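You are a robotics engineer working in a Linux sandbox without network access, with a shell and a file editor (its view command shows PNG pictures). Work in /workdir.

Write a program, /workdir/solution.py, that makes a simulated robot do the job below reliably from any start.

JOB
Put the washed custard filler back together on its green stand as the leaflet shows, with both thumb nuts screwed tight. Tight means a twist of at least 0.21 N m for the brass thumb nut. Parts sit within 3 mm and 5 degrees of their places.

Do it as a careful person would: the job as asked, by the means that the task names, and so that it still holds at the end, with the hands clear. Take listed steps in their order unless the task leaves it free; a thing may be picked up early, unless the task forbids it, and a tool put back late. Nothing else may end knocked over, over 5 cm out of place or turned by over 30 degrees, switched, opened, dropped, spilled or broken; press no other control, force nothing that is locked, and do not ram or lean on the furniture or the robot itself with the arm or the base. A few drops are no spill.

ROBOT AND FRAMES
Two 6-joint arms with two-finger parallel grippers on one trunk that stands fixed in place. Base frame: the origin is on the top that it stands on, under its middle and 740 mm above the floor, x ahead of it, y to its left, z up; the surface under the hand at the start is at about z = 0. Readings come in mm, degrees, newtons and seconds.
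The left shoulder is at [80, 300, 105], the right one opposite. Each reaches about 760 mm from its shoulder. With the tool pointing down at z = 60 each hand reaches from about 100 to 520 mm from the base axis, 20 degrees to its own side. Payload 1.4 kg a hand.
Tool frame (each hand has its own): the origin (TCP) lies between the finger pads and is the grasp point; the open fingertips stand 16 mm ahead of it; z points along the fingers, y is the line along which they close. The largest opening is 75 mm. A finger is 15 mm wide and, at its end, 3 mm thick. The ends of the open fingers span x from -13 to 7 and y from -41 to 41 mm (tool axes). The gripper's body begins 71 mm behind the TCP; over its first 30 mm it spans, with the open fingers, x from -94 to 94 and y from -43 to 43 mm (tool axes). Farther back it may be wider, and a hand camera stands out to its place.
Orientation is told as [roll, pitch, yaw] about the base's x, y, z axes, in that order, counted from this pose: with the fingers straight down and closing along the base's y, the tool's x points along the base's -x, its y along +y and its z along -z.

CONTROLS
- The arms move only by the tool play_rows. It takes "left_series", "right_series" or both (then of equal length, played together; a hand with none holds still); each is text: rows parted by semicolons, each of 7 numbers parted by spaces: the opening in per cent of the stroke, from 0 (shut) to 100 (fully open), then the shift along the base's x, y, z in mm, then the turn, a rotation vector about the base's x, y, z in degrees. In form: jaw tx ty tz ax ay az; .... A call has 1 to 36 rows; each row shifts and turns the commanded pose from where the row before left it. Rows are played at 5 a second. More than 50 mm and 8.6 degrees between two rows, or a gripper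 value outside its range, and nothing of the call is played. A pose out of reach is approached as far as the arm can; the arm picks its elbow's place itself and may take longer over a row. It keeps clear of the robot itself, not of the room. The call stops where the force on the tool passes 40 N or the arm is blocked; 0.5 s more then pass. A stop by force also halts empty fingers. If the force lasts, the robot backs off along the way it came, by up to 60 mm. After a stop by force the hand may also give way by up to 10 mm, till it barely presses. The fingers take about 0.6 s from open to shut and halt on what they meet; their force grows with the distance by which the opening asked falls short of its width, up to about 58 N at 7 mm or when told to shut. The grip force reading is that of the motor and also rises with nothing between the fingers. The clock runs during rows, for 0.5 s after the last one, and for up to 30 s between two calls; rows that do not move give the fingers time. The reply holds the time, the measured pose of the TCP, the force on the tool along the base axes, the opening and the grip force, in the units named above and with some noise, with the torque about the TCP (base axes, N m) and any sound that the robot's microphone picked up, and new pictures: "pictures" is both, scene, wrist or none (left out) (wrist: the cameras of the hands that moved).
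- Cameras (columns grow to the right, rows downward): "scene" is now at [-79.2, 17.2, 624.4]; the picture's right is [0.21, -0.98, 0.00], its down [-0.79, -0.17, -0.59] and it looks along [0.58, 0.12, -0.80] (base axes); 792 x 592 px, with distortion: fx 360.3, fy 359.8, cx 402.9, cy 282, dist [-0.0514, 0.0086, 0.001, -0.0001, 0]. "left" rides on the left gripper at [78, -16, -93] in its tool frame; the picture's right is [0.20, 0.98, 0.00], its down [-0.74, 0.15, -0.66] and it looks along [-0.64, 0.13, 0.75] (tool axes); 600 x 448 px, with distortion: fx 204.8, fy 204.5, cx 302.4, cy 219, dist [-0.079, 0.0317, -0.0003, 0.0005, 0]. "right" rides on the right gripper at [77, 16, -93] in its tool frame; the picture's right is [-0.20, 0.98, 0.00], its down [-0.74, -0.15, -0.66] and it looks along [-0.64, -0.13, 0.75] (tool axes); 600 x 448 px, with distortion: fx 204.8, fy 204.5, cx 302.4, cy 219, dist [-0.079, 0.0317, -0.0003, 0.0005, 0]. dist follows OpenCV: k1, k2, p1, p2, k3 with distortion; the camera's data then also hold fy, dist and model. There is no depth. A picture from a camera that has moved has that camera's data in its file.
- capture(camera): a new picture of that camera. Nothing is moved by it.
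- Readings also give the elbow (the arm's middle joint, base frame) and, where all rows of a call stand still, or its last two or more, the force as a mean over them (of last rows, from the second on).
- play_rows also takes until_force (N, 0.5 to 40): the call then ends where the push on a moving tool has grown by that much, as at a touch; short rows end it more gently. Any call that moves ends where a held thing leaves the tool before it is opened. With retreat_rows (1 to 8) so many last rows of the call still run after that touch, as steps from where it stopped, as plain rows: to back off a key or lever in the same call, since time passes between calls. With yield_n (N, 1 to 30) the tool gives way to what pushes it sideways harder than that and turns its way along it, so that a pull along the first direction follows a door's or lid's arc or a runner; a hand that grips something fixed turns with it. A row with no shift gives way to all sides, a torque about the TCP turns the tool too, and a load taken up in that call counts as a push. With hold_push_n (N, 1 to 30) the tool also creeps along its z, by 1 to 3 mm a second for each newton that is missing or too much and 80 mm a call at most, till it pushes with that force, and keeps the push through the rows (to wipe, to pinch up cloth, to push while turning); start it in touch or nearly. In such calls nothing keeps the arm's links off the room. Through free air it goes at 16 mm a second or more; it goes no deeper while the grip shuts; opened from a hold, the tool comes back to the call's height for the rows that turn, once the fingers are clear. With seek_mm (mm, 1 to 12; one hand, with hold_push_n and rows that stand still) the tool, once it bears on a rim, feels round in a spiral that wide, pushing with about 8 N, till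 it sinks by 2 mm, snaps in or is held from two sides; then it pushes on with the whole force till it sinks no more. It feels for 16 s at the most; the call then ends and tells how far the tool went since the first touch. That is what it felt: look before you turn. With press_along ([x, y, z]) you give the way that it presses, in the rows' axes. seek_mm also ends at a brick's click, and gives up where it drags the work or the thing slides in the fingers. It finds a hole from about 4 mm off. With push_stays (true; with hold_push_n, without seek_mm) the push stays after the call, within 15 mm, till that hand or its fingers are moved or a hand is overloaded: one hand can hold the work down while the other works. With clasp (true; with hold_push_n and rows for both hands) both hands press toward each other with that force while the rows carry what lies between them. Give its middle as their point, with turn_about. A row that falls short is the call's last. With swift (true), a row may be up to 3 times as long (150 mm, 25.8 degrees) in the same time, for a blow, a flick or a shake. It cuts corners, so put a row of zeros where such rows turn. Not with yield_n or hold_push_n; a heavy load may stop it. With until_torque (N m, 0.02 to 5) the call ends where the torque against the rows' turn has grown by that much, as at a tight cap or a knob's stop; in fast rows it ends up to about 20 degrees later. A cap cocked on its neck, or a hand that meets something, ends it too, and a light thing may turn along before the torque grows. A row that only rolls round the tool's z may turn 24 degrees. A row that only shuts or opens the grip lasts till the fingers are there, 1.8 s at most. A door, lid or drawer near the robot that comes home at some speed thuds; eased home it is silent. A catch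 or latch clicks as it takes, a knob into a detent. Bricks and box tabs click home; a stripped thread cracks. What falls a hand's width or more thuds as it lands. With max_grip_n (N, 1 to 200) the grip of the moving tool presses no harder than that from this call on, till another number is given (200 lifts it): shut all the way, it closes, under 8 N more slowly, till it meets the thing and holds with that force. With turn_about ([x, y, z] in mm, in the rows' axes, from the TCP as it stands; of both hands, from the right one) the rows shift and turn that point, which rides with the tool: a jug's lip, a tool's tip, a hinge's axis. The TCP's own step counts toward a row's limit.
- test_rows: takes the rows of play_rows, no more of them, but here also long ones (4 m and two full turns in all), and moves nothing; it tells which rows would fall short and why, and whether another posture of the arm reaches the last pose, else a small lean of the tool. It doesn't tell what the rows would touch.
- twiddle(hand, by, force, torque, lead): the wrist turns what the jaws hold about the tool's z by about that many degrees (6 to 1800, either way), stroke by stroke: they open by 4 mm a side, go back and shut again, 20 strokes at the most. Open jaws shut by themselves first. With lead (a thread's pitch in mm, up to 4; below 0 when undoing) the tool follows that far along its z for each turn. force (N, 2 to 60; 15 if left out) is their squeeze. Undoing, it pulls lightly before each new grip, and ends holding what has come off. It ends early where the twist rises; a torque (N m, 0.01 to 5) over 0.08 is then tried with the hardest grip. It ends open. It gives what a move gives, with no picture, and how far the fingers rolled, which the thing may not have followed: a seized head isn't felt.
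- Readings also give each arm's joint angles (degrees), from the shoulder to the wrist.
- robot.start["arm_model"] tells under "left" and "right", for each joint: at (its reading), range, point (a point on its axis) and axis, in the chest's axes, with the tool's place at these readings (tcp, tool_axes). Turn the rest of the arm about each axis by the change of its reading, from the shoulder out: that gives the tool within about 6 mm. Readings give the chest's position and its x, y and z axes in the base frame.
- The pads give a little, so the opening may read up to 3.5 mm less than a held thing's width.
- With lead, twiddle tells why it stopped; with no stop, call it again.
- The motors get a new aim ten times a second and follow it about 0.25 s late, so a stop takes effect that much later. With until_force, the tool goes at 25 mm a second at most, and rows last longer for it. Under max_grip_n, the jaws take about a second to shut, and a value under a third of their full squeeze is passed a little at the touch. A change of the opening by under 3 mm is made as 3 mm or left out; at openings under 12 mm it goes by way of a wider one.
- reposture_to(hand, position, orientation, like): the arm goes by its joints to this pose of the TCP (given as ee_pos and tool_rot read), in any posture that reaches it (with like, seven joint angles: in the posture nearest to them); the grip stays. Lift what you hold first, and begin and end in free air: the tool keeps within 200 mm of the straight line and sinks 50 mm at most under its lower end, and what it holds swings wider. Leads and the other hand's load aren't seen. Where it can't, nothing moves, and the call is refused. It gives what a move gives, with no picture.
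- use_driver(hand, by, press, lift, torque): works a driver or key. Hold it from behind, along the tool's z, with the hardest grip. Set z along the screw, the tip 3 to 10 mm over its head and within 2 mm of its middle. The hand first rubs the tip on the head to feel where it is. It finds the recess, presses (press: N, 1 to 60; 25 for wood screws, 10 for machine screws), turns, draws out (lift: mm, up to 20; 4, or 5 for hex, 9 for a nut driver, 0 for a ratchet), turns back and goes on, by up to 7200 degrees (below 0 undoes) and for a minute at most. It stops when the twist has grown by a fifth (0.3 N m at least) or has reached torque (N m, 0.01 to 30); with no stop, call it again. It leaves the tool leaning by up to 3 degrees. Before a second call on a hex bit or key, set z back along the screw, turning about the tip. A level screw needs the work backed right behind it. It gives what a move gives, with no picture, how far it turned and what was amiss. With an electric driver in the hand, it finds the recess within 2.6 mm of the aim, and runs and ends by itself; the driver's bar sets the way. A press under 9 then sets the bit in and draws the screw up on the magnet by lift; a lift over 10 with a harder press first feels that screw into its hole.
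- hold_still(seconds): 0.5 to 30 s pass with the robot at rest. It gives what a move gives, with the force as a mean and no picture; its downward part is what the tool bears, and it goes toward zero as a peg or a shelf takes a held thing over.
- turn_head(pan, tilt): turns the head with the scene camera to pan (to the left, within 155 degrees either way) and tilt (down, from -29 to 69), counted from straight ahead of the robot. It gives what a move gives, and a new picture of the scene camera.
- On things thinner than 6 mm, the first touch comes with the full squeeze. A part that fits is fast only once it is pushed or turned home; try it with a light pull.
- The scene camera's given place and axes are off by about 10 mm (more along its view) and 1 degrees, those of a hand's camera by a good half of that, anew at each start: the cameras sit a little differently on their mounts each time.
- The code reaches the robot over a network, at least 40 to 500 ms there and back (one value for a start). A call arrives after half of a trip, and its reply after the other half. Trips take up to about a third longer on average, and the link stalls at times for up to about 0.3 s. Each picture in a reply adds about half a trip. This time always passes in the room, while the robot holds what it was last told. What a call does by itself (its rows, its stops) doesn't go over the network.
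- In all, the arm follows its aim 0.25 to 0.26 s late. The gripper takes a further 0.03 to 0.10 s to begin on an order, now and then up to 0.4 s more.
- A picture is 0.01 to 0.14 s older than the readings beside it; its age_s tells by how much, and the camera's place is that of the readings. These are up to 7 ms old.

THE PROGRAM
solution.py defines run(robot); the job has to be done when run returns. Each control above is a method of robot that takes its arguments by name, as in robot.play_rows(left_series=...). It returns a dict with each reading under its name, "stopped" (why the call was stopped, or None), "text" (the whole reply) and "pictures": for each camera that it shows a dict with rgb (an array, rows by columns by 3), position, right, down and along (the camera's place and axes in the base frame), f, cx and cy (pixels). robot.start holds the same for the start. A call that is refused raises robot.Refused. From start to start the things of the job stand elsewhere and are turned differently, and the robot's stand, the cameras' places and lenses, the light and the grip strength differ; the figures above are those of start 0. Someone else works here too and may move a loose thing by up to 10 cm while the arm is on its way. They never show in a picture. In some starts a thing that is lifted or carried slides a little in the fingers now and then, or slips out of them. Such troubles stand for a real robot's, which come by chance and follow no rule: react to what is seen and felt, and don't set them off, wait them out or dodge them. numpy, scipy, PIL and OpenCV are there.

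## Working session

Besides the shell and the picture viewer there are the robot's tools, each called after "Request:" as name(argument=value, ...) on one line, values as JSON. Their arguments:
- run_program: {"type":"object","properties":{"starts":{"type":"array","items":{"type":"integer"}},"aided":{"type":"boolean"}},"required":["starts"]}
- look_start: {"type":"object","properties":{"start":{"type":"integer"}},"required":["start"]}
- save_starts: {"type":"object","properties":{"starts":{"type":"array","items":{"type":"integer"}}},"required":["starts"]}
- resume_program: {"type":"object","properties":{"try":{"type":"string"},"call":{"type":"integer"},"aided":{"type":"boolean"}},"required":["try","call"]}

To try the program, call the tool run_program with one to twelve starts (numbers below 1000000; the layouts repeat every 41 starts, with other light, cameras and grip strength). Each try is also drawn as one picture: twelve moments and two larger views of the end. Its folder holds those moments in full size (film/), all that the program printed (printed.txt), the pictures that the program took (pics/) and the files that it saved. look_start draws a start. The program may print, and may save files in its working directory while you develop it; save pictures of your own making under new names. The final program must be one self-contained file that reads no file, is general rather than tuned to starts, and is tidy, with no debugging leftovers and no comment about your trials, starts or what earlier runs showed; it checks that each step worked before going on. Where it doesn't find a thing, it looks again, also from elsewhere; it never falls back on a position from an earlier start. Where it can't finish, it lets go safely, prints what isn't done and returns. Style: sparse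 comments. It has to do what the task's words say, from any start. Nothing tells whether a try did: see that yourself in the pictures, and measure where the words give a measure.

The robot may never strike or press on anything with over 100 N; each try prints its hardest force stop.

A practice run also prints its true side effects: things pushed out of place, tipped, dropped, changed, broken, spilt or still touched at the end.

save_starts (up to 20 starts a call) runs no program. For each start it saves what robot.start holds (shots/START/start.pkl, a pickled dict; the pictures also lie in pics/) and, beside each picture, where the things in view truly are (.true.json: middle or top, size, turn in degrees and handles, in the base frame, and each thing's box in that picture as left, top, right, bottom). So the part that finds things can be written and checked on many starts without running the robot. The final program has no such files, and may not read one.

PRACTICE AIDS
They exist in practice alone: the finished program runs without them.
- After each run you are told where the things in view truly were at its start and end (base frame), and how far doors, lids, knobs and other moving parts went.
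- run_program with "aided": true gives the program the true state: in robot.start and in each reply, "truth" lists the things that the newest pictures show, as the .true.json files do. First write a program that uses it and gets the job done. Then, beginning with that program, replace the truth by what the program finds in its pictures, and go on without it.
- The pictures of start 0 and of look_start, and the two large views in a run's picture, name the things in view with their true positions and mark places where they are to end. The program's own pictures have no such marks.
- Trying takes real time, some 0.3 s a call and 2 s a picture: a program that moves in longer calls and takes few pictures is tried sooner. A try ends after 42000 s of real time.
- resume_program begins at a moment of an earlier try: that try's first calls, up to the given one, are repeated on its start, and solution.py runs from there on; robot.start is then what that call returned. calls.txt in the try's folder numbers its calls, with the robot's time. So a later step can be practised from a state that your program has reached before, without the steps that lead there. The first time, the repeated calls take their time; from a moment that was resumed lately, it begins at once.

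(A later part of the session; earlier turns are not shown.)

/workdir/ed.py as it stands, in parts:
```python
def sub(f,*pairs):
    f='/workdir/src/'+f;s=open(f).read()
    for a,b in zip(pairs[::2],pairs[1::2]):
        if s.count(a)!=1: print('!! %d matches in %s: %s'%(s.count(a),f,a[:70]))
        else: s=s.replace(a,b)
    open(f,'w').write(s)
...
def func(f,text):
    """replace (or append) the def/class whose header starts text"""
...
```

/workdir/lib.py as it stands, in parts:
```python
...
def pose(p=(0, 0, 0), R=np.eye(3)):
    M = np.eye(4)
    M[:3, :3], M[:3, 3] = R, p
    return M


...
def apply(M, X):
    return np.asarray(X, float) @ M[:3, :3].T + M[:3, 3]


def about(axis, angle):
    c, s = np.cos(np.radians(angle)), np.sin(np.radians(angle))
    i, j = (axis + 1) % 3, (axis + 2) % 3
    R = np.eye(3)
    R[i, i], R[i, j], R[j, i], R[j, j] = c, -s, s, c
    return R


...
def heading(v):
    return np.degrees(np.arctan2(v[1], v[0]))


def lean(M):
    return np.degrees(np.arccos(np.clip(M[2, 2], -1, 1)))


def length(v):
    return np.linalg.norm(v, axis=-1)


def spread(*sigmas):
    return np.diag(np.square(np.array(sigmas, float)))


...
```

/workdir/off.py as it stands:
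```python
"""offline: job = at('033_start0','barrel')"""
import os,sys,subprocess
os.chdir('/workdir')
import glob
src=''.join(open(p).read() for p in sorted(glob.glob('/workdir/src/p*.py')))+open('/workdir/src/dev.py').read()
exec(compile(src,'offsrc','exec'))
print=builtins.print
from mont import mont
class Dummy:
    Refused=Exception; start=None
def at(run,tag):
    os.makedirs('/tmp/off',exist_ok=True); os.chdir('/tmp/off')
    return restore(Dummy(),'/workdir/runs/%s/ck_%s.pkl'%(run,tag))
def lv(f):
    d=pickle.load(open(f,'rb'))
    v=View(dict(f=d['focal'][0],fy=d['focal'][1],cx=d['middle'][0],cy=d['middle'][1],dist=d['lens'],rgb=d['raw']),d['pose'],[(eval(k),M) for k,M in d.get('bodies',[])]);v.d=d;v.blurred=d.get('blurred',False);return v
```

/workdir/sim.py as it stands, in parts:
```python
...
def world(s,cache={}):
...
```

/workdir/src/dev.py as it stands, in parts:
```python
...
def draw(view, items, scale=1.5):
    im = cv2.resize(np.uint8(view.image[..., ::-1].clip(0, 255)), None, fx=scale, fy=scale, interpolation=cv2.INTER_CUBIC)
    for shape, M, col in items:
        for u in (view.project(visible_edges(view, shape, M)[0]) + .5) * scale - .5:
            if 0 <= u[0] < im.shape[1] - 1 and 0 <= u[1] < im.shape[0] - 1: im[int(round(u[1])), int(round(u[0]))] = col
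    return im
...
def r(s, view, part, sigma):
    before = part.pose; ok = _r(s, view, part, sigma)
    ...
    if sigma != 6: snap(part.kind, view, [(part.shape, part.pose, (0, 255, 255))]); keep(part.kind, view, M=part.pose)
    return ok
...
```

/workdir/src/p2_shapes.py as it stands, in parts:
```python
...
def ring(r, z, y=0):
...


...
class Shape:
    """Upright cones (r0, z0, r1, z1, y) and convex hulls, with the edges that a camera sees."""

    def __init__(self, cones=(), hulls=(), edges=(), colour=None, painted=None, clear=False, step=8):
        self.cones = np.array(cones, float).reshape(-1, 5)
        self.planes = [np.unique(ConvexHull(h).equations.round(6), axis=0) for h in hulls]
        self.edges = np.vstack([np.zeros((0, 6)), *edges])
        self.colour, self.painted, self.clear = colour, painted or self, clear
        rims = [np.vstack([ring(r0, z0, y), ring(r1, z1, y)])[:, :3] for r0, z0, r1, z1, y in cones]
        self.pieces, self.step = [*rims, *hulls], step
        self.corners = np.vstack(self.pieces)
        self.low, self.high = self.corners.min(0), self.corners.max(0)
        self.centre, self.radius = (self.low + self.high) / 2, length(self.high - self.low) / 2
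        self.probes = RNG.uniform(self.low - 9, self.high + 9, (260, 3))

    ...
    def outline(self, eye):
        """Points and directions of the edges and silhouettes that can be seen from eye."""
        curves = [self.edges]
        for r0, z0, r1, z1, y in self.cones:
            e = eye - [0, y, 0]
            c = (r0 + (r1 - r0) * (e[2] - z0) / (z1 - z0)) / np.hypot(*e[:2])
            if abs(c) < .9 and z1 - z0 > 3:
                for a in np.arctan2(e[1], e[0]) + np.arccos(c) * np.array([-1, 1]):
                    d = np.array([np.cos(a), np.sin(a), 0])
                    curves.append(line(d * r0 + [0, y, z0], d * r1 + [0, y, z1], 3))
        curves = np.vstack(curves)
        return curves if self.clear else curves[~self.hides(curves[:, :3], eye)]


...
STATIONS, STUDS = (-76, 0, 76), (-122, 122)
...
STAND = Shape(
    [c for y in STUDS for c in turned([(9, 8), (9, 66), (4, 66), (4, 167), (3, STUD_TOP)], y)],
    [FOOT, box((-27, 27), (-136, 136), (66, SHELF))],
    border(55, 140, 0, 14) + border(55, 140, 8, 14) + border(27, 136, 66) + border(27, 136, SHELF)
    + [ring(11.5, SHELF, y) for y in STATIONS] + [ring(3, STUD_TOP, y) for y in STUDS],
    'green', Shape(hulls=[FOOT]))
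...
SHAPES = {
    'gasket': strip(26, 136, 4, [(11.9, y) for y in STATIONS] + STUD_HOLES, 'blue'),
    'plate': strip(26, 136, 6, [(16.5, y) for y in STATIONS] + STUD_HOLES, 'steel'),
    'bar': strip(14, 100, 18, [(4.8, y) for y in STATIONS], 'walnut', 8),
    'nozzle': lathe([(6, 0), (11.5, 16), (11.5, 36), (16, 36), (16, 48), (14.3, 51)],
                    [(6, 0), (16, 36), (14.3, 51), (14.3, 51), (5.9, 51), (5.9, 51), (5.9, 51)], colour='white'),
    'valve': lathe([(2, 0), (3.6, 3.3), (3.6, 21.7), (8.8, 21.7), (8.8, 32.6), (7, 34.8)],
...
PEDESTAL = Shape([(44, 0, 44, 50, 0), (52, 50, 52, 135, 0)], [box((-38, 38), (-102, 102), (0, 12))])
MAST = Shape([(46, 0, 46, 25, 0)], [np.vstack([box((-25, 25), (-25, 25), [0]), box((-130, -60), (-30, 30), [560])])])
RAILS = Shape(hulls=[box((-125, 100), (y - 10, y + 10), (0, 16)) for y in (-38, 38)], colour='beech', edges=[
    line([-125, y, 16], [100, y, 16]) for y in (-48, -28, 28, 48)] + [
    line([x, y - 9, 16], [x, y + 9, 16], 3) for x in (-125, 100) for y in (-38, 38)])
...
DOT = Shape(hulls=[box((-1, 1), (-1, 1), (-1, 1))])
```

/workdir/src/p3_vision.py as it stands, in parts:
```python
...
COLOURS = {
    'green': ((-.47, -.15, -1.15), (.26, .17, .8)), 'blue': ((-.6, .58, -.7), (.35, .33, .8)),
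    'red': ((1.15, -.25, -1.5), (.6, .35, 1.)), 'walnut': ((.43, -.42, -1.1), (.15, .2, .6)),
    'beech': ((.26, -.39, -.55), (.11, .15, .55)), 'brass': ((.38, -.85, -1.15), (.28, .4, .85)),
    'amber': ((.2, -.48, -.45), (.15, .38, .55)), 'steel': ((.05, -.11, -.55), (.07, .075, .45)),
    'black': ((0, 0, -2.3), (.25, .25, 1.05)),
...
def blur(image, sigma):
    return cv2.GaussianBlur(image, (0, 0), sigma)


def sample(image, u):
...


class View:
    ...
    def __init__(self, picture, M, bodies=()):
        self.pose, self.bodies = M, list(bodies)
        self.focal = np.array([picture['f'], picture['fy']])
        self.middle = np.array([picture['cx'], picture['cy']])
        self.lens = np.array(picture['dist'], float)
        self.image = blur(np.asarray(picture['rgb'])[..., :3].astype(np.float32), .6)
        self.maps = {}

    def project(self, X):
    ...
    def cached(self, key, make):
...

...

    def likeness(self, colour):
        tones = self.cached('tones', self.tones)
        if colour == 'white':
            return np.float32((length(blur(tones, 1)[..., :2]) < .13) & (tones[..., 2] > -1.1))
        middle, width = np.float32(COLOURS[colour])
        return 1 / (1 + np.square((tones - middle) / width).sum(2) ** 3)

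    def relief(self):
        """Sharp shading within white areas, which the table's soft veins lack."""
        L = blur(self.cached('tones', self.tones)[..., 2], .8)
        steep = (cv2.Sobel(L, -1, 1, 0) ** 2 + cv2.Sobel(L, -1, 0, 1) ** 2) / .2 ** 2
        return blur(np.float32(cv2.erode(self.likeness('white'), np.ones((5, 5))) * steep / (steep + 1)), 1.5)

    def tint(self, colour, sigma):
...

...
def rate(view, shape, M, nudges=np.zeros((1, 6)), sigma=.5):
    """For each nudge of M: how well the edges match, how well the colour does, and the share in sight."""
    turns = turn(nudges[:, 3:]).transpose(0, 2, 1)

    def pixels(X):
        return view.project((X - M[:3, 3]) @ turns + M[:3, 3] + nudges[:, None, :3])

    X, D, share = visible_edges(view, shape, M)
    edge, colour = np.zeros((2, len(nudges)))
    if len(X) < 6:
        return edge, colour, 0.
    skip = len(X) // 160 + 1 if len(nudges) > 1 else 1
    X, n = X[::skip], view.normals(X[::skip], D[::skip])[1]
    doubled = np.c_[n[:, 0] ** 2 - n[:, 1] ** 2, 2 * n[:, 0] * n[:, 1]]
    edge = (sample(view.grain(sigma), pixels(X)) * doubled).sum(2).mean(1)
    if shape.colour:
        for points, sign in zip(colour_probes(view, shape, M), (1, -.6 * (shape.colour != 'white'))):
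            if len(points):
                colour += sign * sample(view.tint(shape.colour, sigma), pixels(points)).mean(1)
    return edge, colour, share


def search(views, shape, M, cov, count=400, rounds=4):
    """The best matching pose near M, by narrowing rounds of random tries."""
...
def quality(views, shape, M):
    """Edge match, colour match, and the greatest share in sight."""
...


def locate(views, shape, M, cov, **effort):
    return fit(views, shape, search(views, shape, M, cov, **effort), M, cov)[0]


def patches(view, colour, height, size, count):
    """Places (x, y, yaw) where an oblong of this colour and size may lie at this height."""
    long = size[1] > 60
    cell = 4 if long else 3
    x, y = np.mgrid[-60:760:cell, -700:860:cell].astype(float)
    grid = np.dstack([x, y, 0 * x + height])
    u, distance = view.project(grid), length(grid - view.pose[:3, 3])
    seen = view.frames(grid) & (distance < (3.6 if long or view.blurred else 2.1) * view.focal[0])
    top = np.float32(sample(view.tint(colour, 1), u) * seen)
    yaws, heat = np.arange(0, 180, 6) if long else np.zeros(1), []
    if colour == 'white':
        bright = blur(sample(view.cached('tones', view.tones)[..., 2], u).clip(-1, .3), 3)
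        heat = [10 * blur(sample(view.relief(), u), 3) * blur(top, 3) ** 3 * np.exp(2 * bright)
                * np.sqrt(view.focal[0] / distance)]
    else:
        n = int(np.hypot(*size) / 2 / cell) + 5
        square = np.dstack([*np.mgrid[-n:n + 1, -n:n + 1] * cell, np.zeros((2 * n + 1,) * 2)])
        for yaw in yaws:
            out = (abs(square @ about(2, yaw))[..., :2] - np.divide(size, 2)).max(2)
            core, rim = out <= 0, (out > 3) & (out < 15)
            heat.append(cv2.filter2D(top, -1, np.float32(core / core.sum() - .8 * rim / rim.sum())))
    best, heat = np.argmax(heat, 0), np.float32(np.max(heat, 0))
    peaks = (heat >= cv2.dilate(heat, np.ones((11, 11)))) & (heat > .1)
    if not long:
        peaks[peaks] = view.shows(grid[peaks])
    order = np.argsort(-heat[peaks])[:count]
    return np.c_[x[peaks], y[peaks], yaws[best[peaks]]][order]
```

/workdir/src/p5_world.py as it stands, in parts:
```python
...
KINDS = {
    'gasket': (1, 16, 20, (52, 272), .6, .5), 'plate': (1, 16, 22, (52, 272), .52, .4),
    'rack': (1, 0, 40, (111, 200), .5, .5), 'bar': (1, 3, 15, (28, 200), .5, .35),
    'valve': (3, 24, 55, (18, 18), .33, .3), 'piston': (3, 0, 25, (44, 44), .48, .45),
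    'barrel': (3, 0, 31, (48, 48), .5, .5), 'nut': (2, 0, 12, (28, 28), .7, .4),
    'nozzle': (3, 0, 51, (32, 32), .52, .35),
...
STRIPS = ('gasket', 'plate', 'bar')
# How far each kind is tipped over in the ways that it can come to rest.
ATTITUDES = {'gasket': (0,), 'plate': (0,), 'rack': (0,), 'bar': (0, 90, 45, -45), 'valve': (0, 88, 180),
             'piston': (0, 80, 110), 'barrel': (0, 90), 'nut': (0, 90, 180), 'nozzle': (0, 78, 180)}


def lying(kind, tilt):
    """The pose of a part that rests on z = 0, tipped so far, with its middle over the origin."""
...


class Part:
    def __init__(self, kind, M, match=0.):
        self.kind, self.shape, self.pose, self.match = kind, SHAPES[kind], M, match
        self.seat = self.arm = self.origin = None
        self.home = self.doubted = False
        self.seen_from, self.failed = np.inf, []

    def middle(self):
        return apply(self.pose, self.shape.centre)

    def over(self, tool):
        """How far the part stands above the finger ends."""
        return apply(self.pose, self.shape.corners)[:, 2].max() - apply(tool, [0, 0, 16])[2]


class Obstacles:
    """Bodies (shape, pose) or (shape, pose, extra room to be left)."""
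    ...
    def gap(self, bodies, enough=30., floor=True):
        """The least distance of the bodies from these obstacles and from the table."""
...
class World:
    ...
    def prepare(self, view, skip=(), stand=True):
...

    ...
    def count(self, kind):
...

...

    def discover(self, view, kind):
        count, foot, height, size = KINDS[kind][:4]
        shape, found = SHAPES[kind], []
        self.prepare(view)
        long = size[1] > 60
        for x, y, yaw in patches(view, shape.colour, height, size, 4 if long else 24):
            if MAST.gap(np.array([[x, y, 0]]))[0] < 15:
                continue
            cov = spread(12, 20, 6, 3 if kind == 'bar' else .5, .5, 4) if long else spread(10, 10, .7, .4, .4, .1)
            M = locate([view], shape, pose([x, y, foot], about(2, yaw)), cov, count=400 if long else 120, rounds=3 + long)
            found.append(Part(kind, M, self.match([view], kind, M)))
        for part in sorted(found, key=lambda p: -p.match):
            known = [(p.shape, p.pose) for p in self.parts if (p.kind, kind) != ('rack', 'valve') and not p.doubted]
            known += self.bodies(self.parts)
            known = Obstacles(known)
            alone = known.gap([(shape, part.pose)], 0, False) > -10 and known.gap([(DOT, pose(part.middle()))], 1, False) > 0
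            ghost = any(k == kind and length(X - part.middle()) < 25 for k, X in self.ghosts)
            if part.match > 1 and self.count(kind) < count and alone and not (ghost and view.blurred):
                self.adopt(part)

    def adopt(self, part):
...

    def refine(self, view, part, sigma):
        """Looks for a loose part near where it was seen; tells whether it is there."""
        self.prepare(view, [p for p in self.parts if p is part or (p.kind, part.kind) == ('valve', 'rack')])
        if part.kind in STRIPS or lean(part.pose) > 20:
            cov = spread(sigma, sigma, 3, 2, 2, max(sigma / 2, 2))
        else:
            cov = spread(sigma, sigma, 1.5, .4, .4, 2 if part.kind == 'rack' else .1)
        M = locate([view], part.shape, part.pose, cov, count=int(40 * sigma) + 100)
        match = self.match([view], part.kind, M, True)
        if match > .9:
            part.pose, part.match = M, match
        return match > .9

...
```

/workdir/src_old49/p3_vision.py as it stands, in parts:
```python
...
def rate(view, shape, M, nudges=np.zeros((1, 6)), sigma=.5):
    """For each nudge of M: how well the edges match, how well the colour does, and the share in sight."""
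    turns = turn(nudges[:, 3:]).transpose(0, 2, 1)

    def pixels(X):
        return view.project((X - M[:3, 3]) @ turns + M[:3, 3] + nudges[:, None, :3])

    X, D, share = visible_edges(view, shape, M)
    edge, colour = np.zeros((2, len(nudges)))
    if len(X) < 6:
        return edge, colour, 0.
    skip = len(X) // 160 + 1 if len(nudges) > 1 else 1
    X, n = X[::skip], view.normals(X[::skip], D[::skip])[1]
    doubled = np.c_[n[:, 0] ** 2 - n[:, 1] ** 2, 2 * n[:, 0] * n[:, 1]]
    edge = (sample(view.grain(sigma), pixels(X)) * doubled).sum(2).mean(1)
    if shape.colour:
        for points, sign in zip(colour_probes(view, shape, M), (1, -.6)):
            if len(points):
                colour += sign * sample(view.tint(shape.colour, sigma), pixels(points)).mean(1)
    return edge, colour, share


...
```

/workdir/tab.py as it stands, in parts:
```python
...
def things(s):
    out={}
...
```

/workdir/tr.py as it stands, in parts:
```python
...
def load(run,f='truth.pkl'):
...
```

View /tmp/a.png

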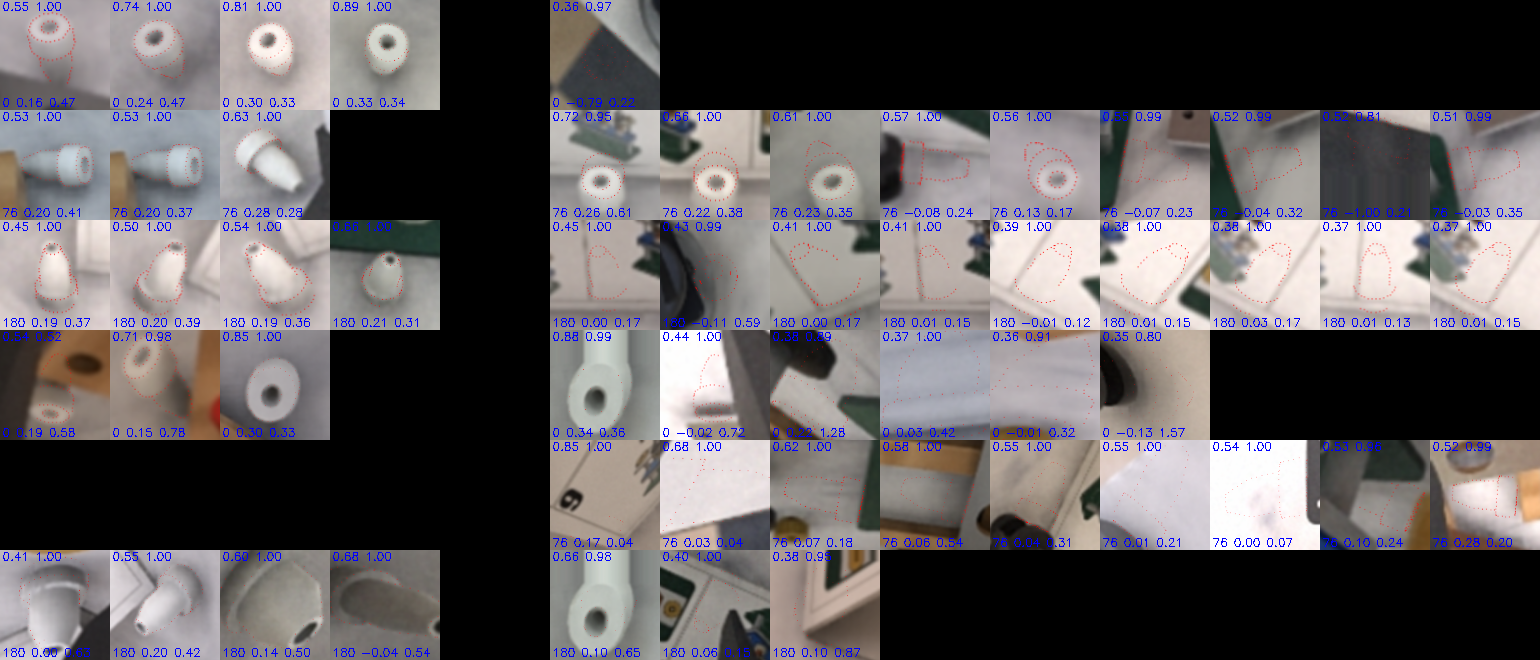

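```bash
cd /workdir && cat > /tmp/e4.py <<'E'
from ed import *
f='p2_shapes.py'
sub(f,'''with the edges that a camera sees."""''','''with the edges that a camera sees
    and the marks that it sees only on a face turned to it."""''',
'def __init__(self, cones=(), hulls=(), edges=(), colour=None, painted=None, clear=False, step=8):','def __init__(self, cones=(), hulls=(), edges=(), colour=None, painted=None, marks=(), clear=False, step=8):',
'self.edges = np.vstack([np.zeros((0, 6)), *edges])','self.edges, self.marks = (np.vstack([np.zeros((0, 6)), *curves]) for curves in (edges, marks))',
'        curves = [self.edges]\n','''        rays = eye - self.marks[:, :3]
        curves = [self.edges, self.marks[abs(rays[:, 2]) > .35 * length(rays)]]
''','''[(6, 0), (16, 36), (14.3, 51), (14.3, 51), (5.9, 51), (5.9, 51), (5.9, 51)], colour='white'),''','''[(6, 0), (16, 36), (14.3, 51)], colour='white',
                    marks=[ring(14.3, 51), *[ring(5.9, 51)] * 3, *[ring(3.7, 0)] * 4]),''')
f='p3_vision.py'
func(f,'''
    def likeness(self, colour):
        tones = self.cached('tones', self.tones)
        if colour == 'pale':
            return np.float32((length(blur(tones, 1)[..., :2]) < .13) & (tones[..., 2] > -1.1))
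        if colour == 'white':
            pale, size = self.likeness('pale'), (41, 41) if self.blurred else (151, 151)
            around = cv2.blur(pale * tones[..., 2], size) / (cv2.blur(pale, size) + 1e-3)
            return np.float32(pale * ((tones[..., 2] - around) / .15).clip(0, 1))
        middle, width = np.float32(COLOURS[colour])
        return 1 / (1 + np.square((tones - middle) / width).sum(2) ** 3)
''')
sub(f,"cv2.erode(self.likeness('white')","cv2.erode(self.likeness('pale')","(1, -.6 * (shape.colour != 'white'))","(1, -.6)","sample(view.tint(colour, 1), u) * seen","sample(view.tint('pale' if colour == 'white' else colour, 1), u) * seen",
"        self.maps = {}\n","        self.maps, self.blurred = {}, False\n")
f='p5_world.py'
sub(f,"""'valve': (0, 88, 180),
             'piston': (0, 80, 110),""","""'valve': (84, 180),
             'piston': (0, 80, 112),""",'''(0, 78, 180)}
''','''(0, 78, 180)}
LEVELS = (0, 8, 16, 46, 84, 152)
''','''    def discover(self''','''    def guesses(self):
        pass

    def candidates(self):
        pass

    def discover(self''','''

class Part:''','''

def leeway(kind, M, sigma):
    """The covariance of a resting part's pose, given that of its place."""
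    if kind in STRIPS or kind == 'rack':
        axes = np.kron(np.eye(2), about(2, heading(M[:3, 1]) - 90))
        roll, pitch = {'bar': (8, 2), 'rack': (.4, .4)}.get(kind, (1.5, 1))
        return axes @ spread(sigma, sigma, 3, pitch, roll, max(sigma / 3, 1.5)) @ axes.T
    if abs(M[2, 2]) > .9:
        return spread(sigma, sigma, 1, .4, .4, .1)
    return spread(sigma, sigma, 1, 3, 3, 3 + sigma)


class Part:''')
func(f,'''
    def guesses(self, view, kind, X, yaw):
        """Poses in which a part could rest on the ray through X, in groups; the usual one comes first."""
        shape, eye = SHAPES[kind], view.pose[:3, 3]
        slides = [pose([0, y, 0]) for y in (STATIONS if kind in STRIPS else [0])]
        yield [pose([*X[:2], KINDS[kind][1]], about(2, yaw)) @ slide for slide in slides]
        flats = Obstacles([body for body in self.bodies([p for p in self.parts if p.doubted]) if body[0].planes])
        for tilt, level in product(ATTITUDES[kind], LEVELS):
            rest = lying(kind, tilt)
            spot = eye + (X - eye) * (level + apply(rest, shape.painted.centre)[2] - eye[2]) / (X[2] - eye[2])
            under, over = (flats.gap([(DOT, pose([*spot[:2], level + z]))], 1, False) for z in (-2, 6))
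            if (not level or under < 0 < over) and (tilt or abs(level - KINDS[kind][1]) > 4):
                yaws = range(0, 360, 45) if tilt % 180 and kind not in STRIPS else [yaw]
                yield [pose([*spot[:2], level], about(2, way)) @ rest for way in yaws]
''')
func(f,'''
    def candidates(self, view, kind):
        """The best fitting part for each patch of the kind's colour."""
        shape, (height, size) = SHAPES[kind], KINDS[kind][2:4]
        for x, y, yaw in patches(view, shape.colour, height, size, 3 if size[1] > 60 else 8):
            best = Part(kind, pose())
            for group in self.guesses(view, kind, np.array([x, y, height]), yaw):
                rough = [search([view], shape, M, leeway(kind, M, 8 + size[1] / 30), 60 + size[1], 2) for M in group]
                for M in sorted(rough, key=lambda M: merit(view, shape, M))[-2:]:
                    M = locate([view], shape, M, leeway(kind, M, 4), count=100, rounds=2)
                    best = max(best, Part(kind, M, self.match(view, kind, M)), key=lambda part: part.match)
                if best.match > 1.4:
                    break
            yield best
''')
func(f,'''
    def discover(self, view, kind):
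        for part in sorted(self.candidates(self.prepare(view), kind), key=lambda part: -part.match):
            skip = [p for p in self.parts if p.doubted or (p.kind, kind) == ('rack', 'valve')]
            known, middle = Obstacles([(MAST, pose(), 15), *self.bodies(skip)]), part.middle()
            alone = known.gap([(part.shape, part.pose)], 0, False) > -10 and known.gap([(DOT, pose(middle))], 1, False) > 0
            ghosts = sum(k == kind and length(X - middle) < 25 for k, X in self.ghosts)
            if part.match > 1 + .15 * ghosts and self.count(kind) < KINDS[kind][0] and alone:
                self.adopt(part)
''')
func(f,'''
    def match(self, view, kind, M, expected=False):
        """How well a part of this kind at M fits the picture; below 1 it is not there."""
        edge, colour, share = quality([view], SHAPES[kind], M)
        edge, colour = edge / KINDS[kind][4], colour / KINDS[kind][5]
        if kind == 'nozzle':
            return (edge + .25 * (min(colour, 1.2) - .5)) * min(1, share / .55)
        return max(min(edge, (edge + colour) / 2, 1.3 * colour), .8 * edge * expected) * min(1, share / .45)
''')
func(f,'''
    def refine(self, view, part, sigma):
        """Looks for a loose part near where it was seen; tells whether it is there."""
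        self.prepare(view, [p for p in self.parts if p is part or (p.kind, part.kind) == ('valve', 'rack')])
        starts = [part.pose @ pose([0, y, 0]) for y in (STATIONS if part.kind in STRIPS and sigma > 7 else [0])]
        found = [locate([view], part.shape, M, leeway(part.kind, M, sigma), count=40 * sigma + 100) for M in starts]
        M = max(found, key=lambda M: merit(view, part.shape, M) - length(M[:3, 3] - part.pose[:3, 3]) / 1500)
        match = self.match(view, part.kind, M, True)
        if match > .9:
            part.pose, part.match = M, match
        return match > .9
''')
sub('p3_vision.py','''def locate(''','''def merit(view, shape, M):
    edge, colour, share = quality([view], shape, M)
    return (edge + .6 * colour) * min(1, share / .3)


def locate(''')
E
./py /tmp/e4.py; cat > det2.py <<'E'
# det2.py k kinds glob step: candidate statistics on saved scan views
from off import *
from tab import things
import sim
class W(World):
    def __init__(s,v): s.parts=[];s.v=v
    def bodies(s,skip=()): return [b for b in s.v.bodies if b[1][2,3]<160 and (b[0] in (STAND,RAILS,PEDESTAL) or b[0] in SHAPES.values())]
rows=[];k=int(sys.argv[1]);kinds=sys.argv[2].split(',')
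F=sorted(glob.glob('/workdir/runs/%s'%sys.argv[3]))[::int(sys.argv[4])]+list(map(int,sys.argv[5:]))
for f in F[k::2]:
    if isinstance(f,int):
        job=sim.world(f);v=job.world.prepare(job.view);os.chdir('/workdir');v.d=dict(truth=things(f))
    else: v=lv(f)
    B=v.bodies
    for kind in kinds:
        v.bodies=[b for b in B if b[0] is not SHAPES[kind] or b[1][2,3]>40];t0=time.time()
        T=[t for t in v.d['truth'] if t['name'].endswith(kind) and t['centre'][2]<60];C=list(W(v).candidates(v,kind));t0=time.time()-t0
        for p in C:
            X=p.middle();t=min(T,key=lambda t:length(t['centre']-X),default=None);d=length(t['centre']-X) if t else 999
            u=v.project(X);n=int(1.4*p.shape.radius*v.focal[0]/length(X-v.pose[:3,3]))+2;im=None
            if p.match>.7: im=cv2.resize(cv2.getRectSubPix(draw(v,[(p.shape,p.pose,(0,0,255))],3),(6*n,6*n),tuple(map(float,3*u+1))),(110,110))
            rows.append(dict(f=f,kind=kind,head=v.blurred,tilt=lean(p.pose),q=quality([v],p.shape,p.pose),m=p.match,d=d,tt=t and t['tilt'],X=X,im=im,time=t0/len(C)))
pickle.dump(rows,open('/tmp/rows%d.pkl'%k,'wb'))
E
cat > det2s.py <<'E'
import pickle,numpy as np,cv2
np.set_printoptions(precision=2,suppress=True,linewidth=200)
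R=sum((pickle.load(open('/tmp/rows%d.pkl'%k,'rb')) for k in (0,1)),[]);ims=[];Z=np.zeros((110,110,3),np.uint8)
def lab(r):
    im=r['im'].copy();cv2.putText(im,'%.2f %.2f'%r['q'][:2],(2,10),0,.38,(255,0,0));cv2.putText(im,'%d m%.2f'%(r['tilt'],r['m']),(2,106),0,.38,(255,0,0));return im
P=lambda L,p:np.percentile([r['m'] for r in L],p) if L else ''
for kind in sorted({r['kind'] for r in R}):
  for head in (True,False):
    A=[r for r in R if r['head']==head and r['kind']==kind]
    if not A: continue
    same=lambda r:abs(r['tt']-r['tilt'])<20 or kind in('barrel','bar','plate','gasket') and abs(180-r['tt']-r['tilt'])<20
    T=[r for r in A if r['d']<24 and same(r)];F=[r for r in A if r['d']>45];W=[r for r in A if r['d']<45 and not(r['d']<24 and same(r))]
    print(kind,head,'up',len(U:=[r for r in T if r['tt']<20]),P(U,[5,25,50]),'fallen',len(V:=[r for r in T if r['tt']>=20]),P(V,[5,25,50]),'| wrong',len(W),P(W,[50,95]),'| false',len(F),P(F,[90,99]),sum(r['m']>1 for r in F),'t %.2f'%np.mean([r['time'] for r in A]))
    S=lambda L,n,s:([lab(r) for r in sorted([r for r in L if r['im'] is not None],key=lambda r:s*r['m'])]+[Z]*n)[:n]
    ims.append(np.hstack(S(T,3,1)+S(W,4,-1)+S(F,7,-1)))
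cv2.imwrite('/tmp/a.png',np.vstack(ims))
E
time (for k in 0 1; do python det2.py $k nozzle '050_start*/v/*scan*' 4 1 8 27 42 0 2 & done; wait); python det2s.py
```

```text
nozzle True up 17 [1.17 1.59 1.78] fallen 14 [0.98 1.01 1.24] | wrong 0  | false 257 [0.73 1.  ] 3 t 0.16
nozzle False up 5 [1.   1.16 1.24] fallen 11 [0.7  1.1  1.18] | wrong 4 [0.8 0.9] | false 684 [0.73 1.02] 10 t 0.17
real	1m25.669s
user	2m43.094s
sys	0m0.494s
```

```bash
cd /workdir && ls && wc -l src/*.py
```

```text
__pycache__
acc.py
all.sh
ba.py
base.py
body.py
build.py
cal.py
cal2.py
crop.py
crop2.py
dbg.py
det.py
det2.py
det2s.py
drift.py
ed.py
fitkin.py
g1.py
g2.py
g3.py
g4.py
g5.py
g6.py
geo.py
grip.pkl
kin.py
last.sh
lib.py
log.sh
mont.py
mv.py
off.py
pics
plays.py
prof.py
prof2.py
prof3.py
prof4.py
py
runs
sfm.py
shots
sim.py
solution.py
src
src_old43
src_old49
start0
t1.py
t2.py
t3.py
t4.py
t5.py
tab.py
tr.py
views0.pkl
vis.py
   164 src/dev.py
   120 src/p1_geo.py
   195 src/p2_shapes.py
   245 src/p3_vision.py
   310 src/p4_rig.py
   295 src/p5_world.py
   260 src/p6_plan.py
   566 src/p7_job.py
     5 src/x0.py
    18 src/x1.py
    45 src/x2.py
  2223 total
```

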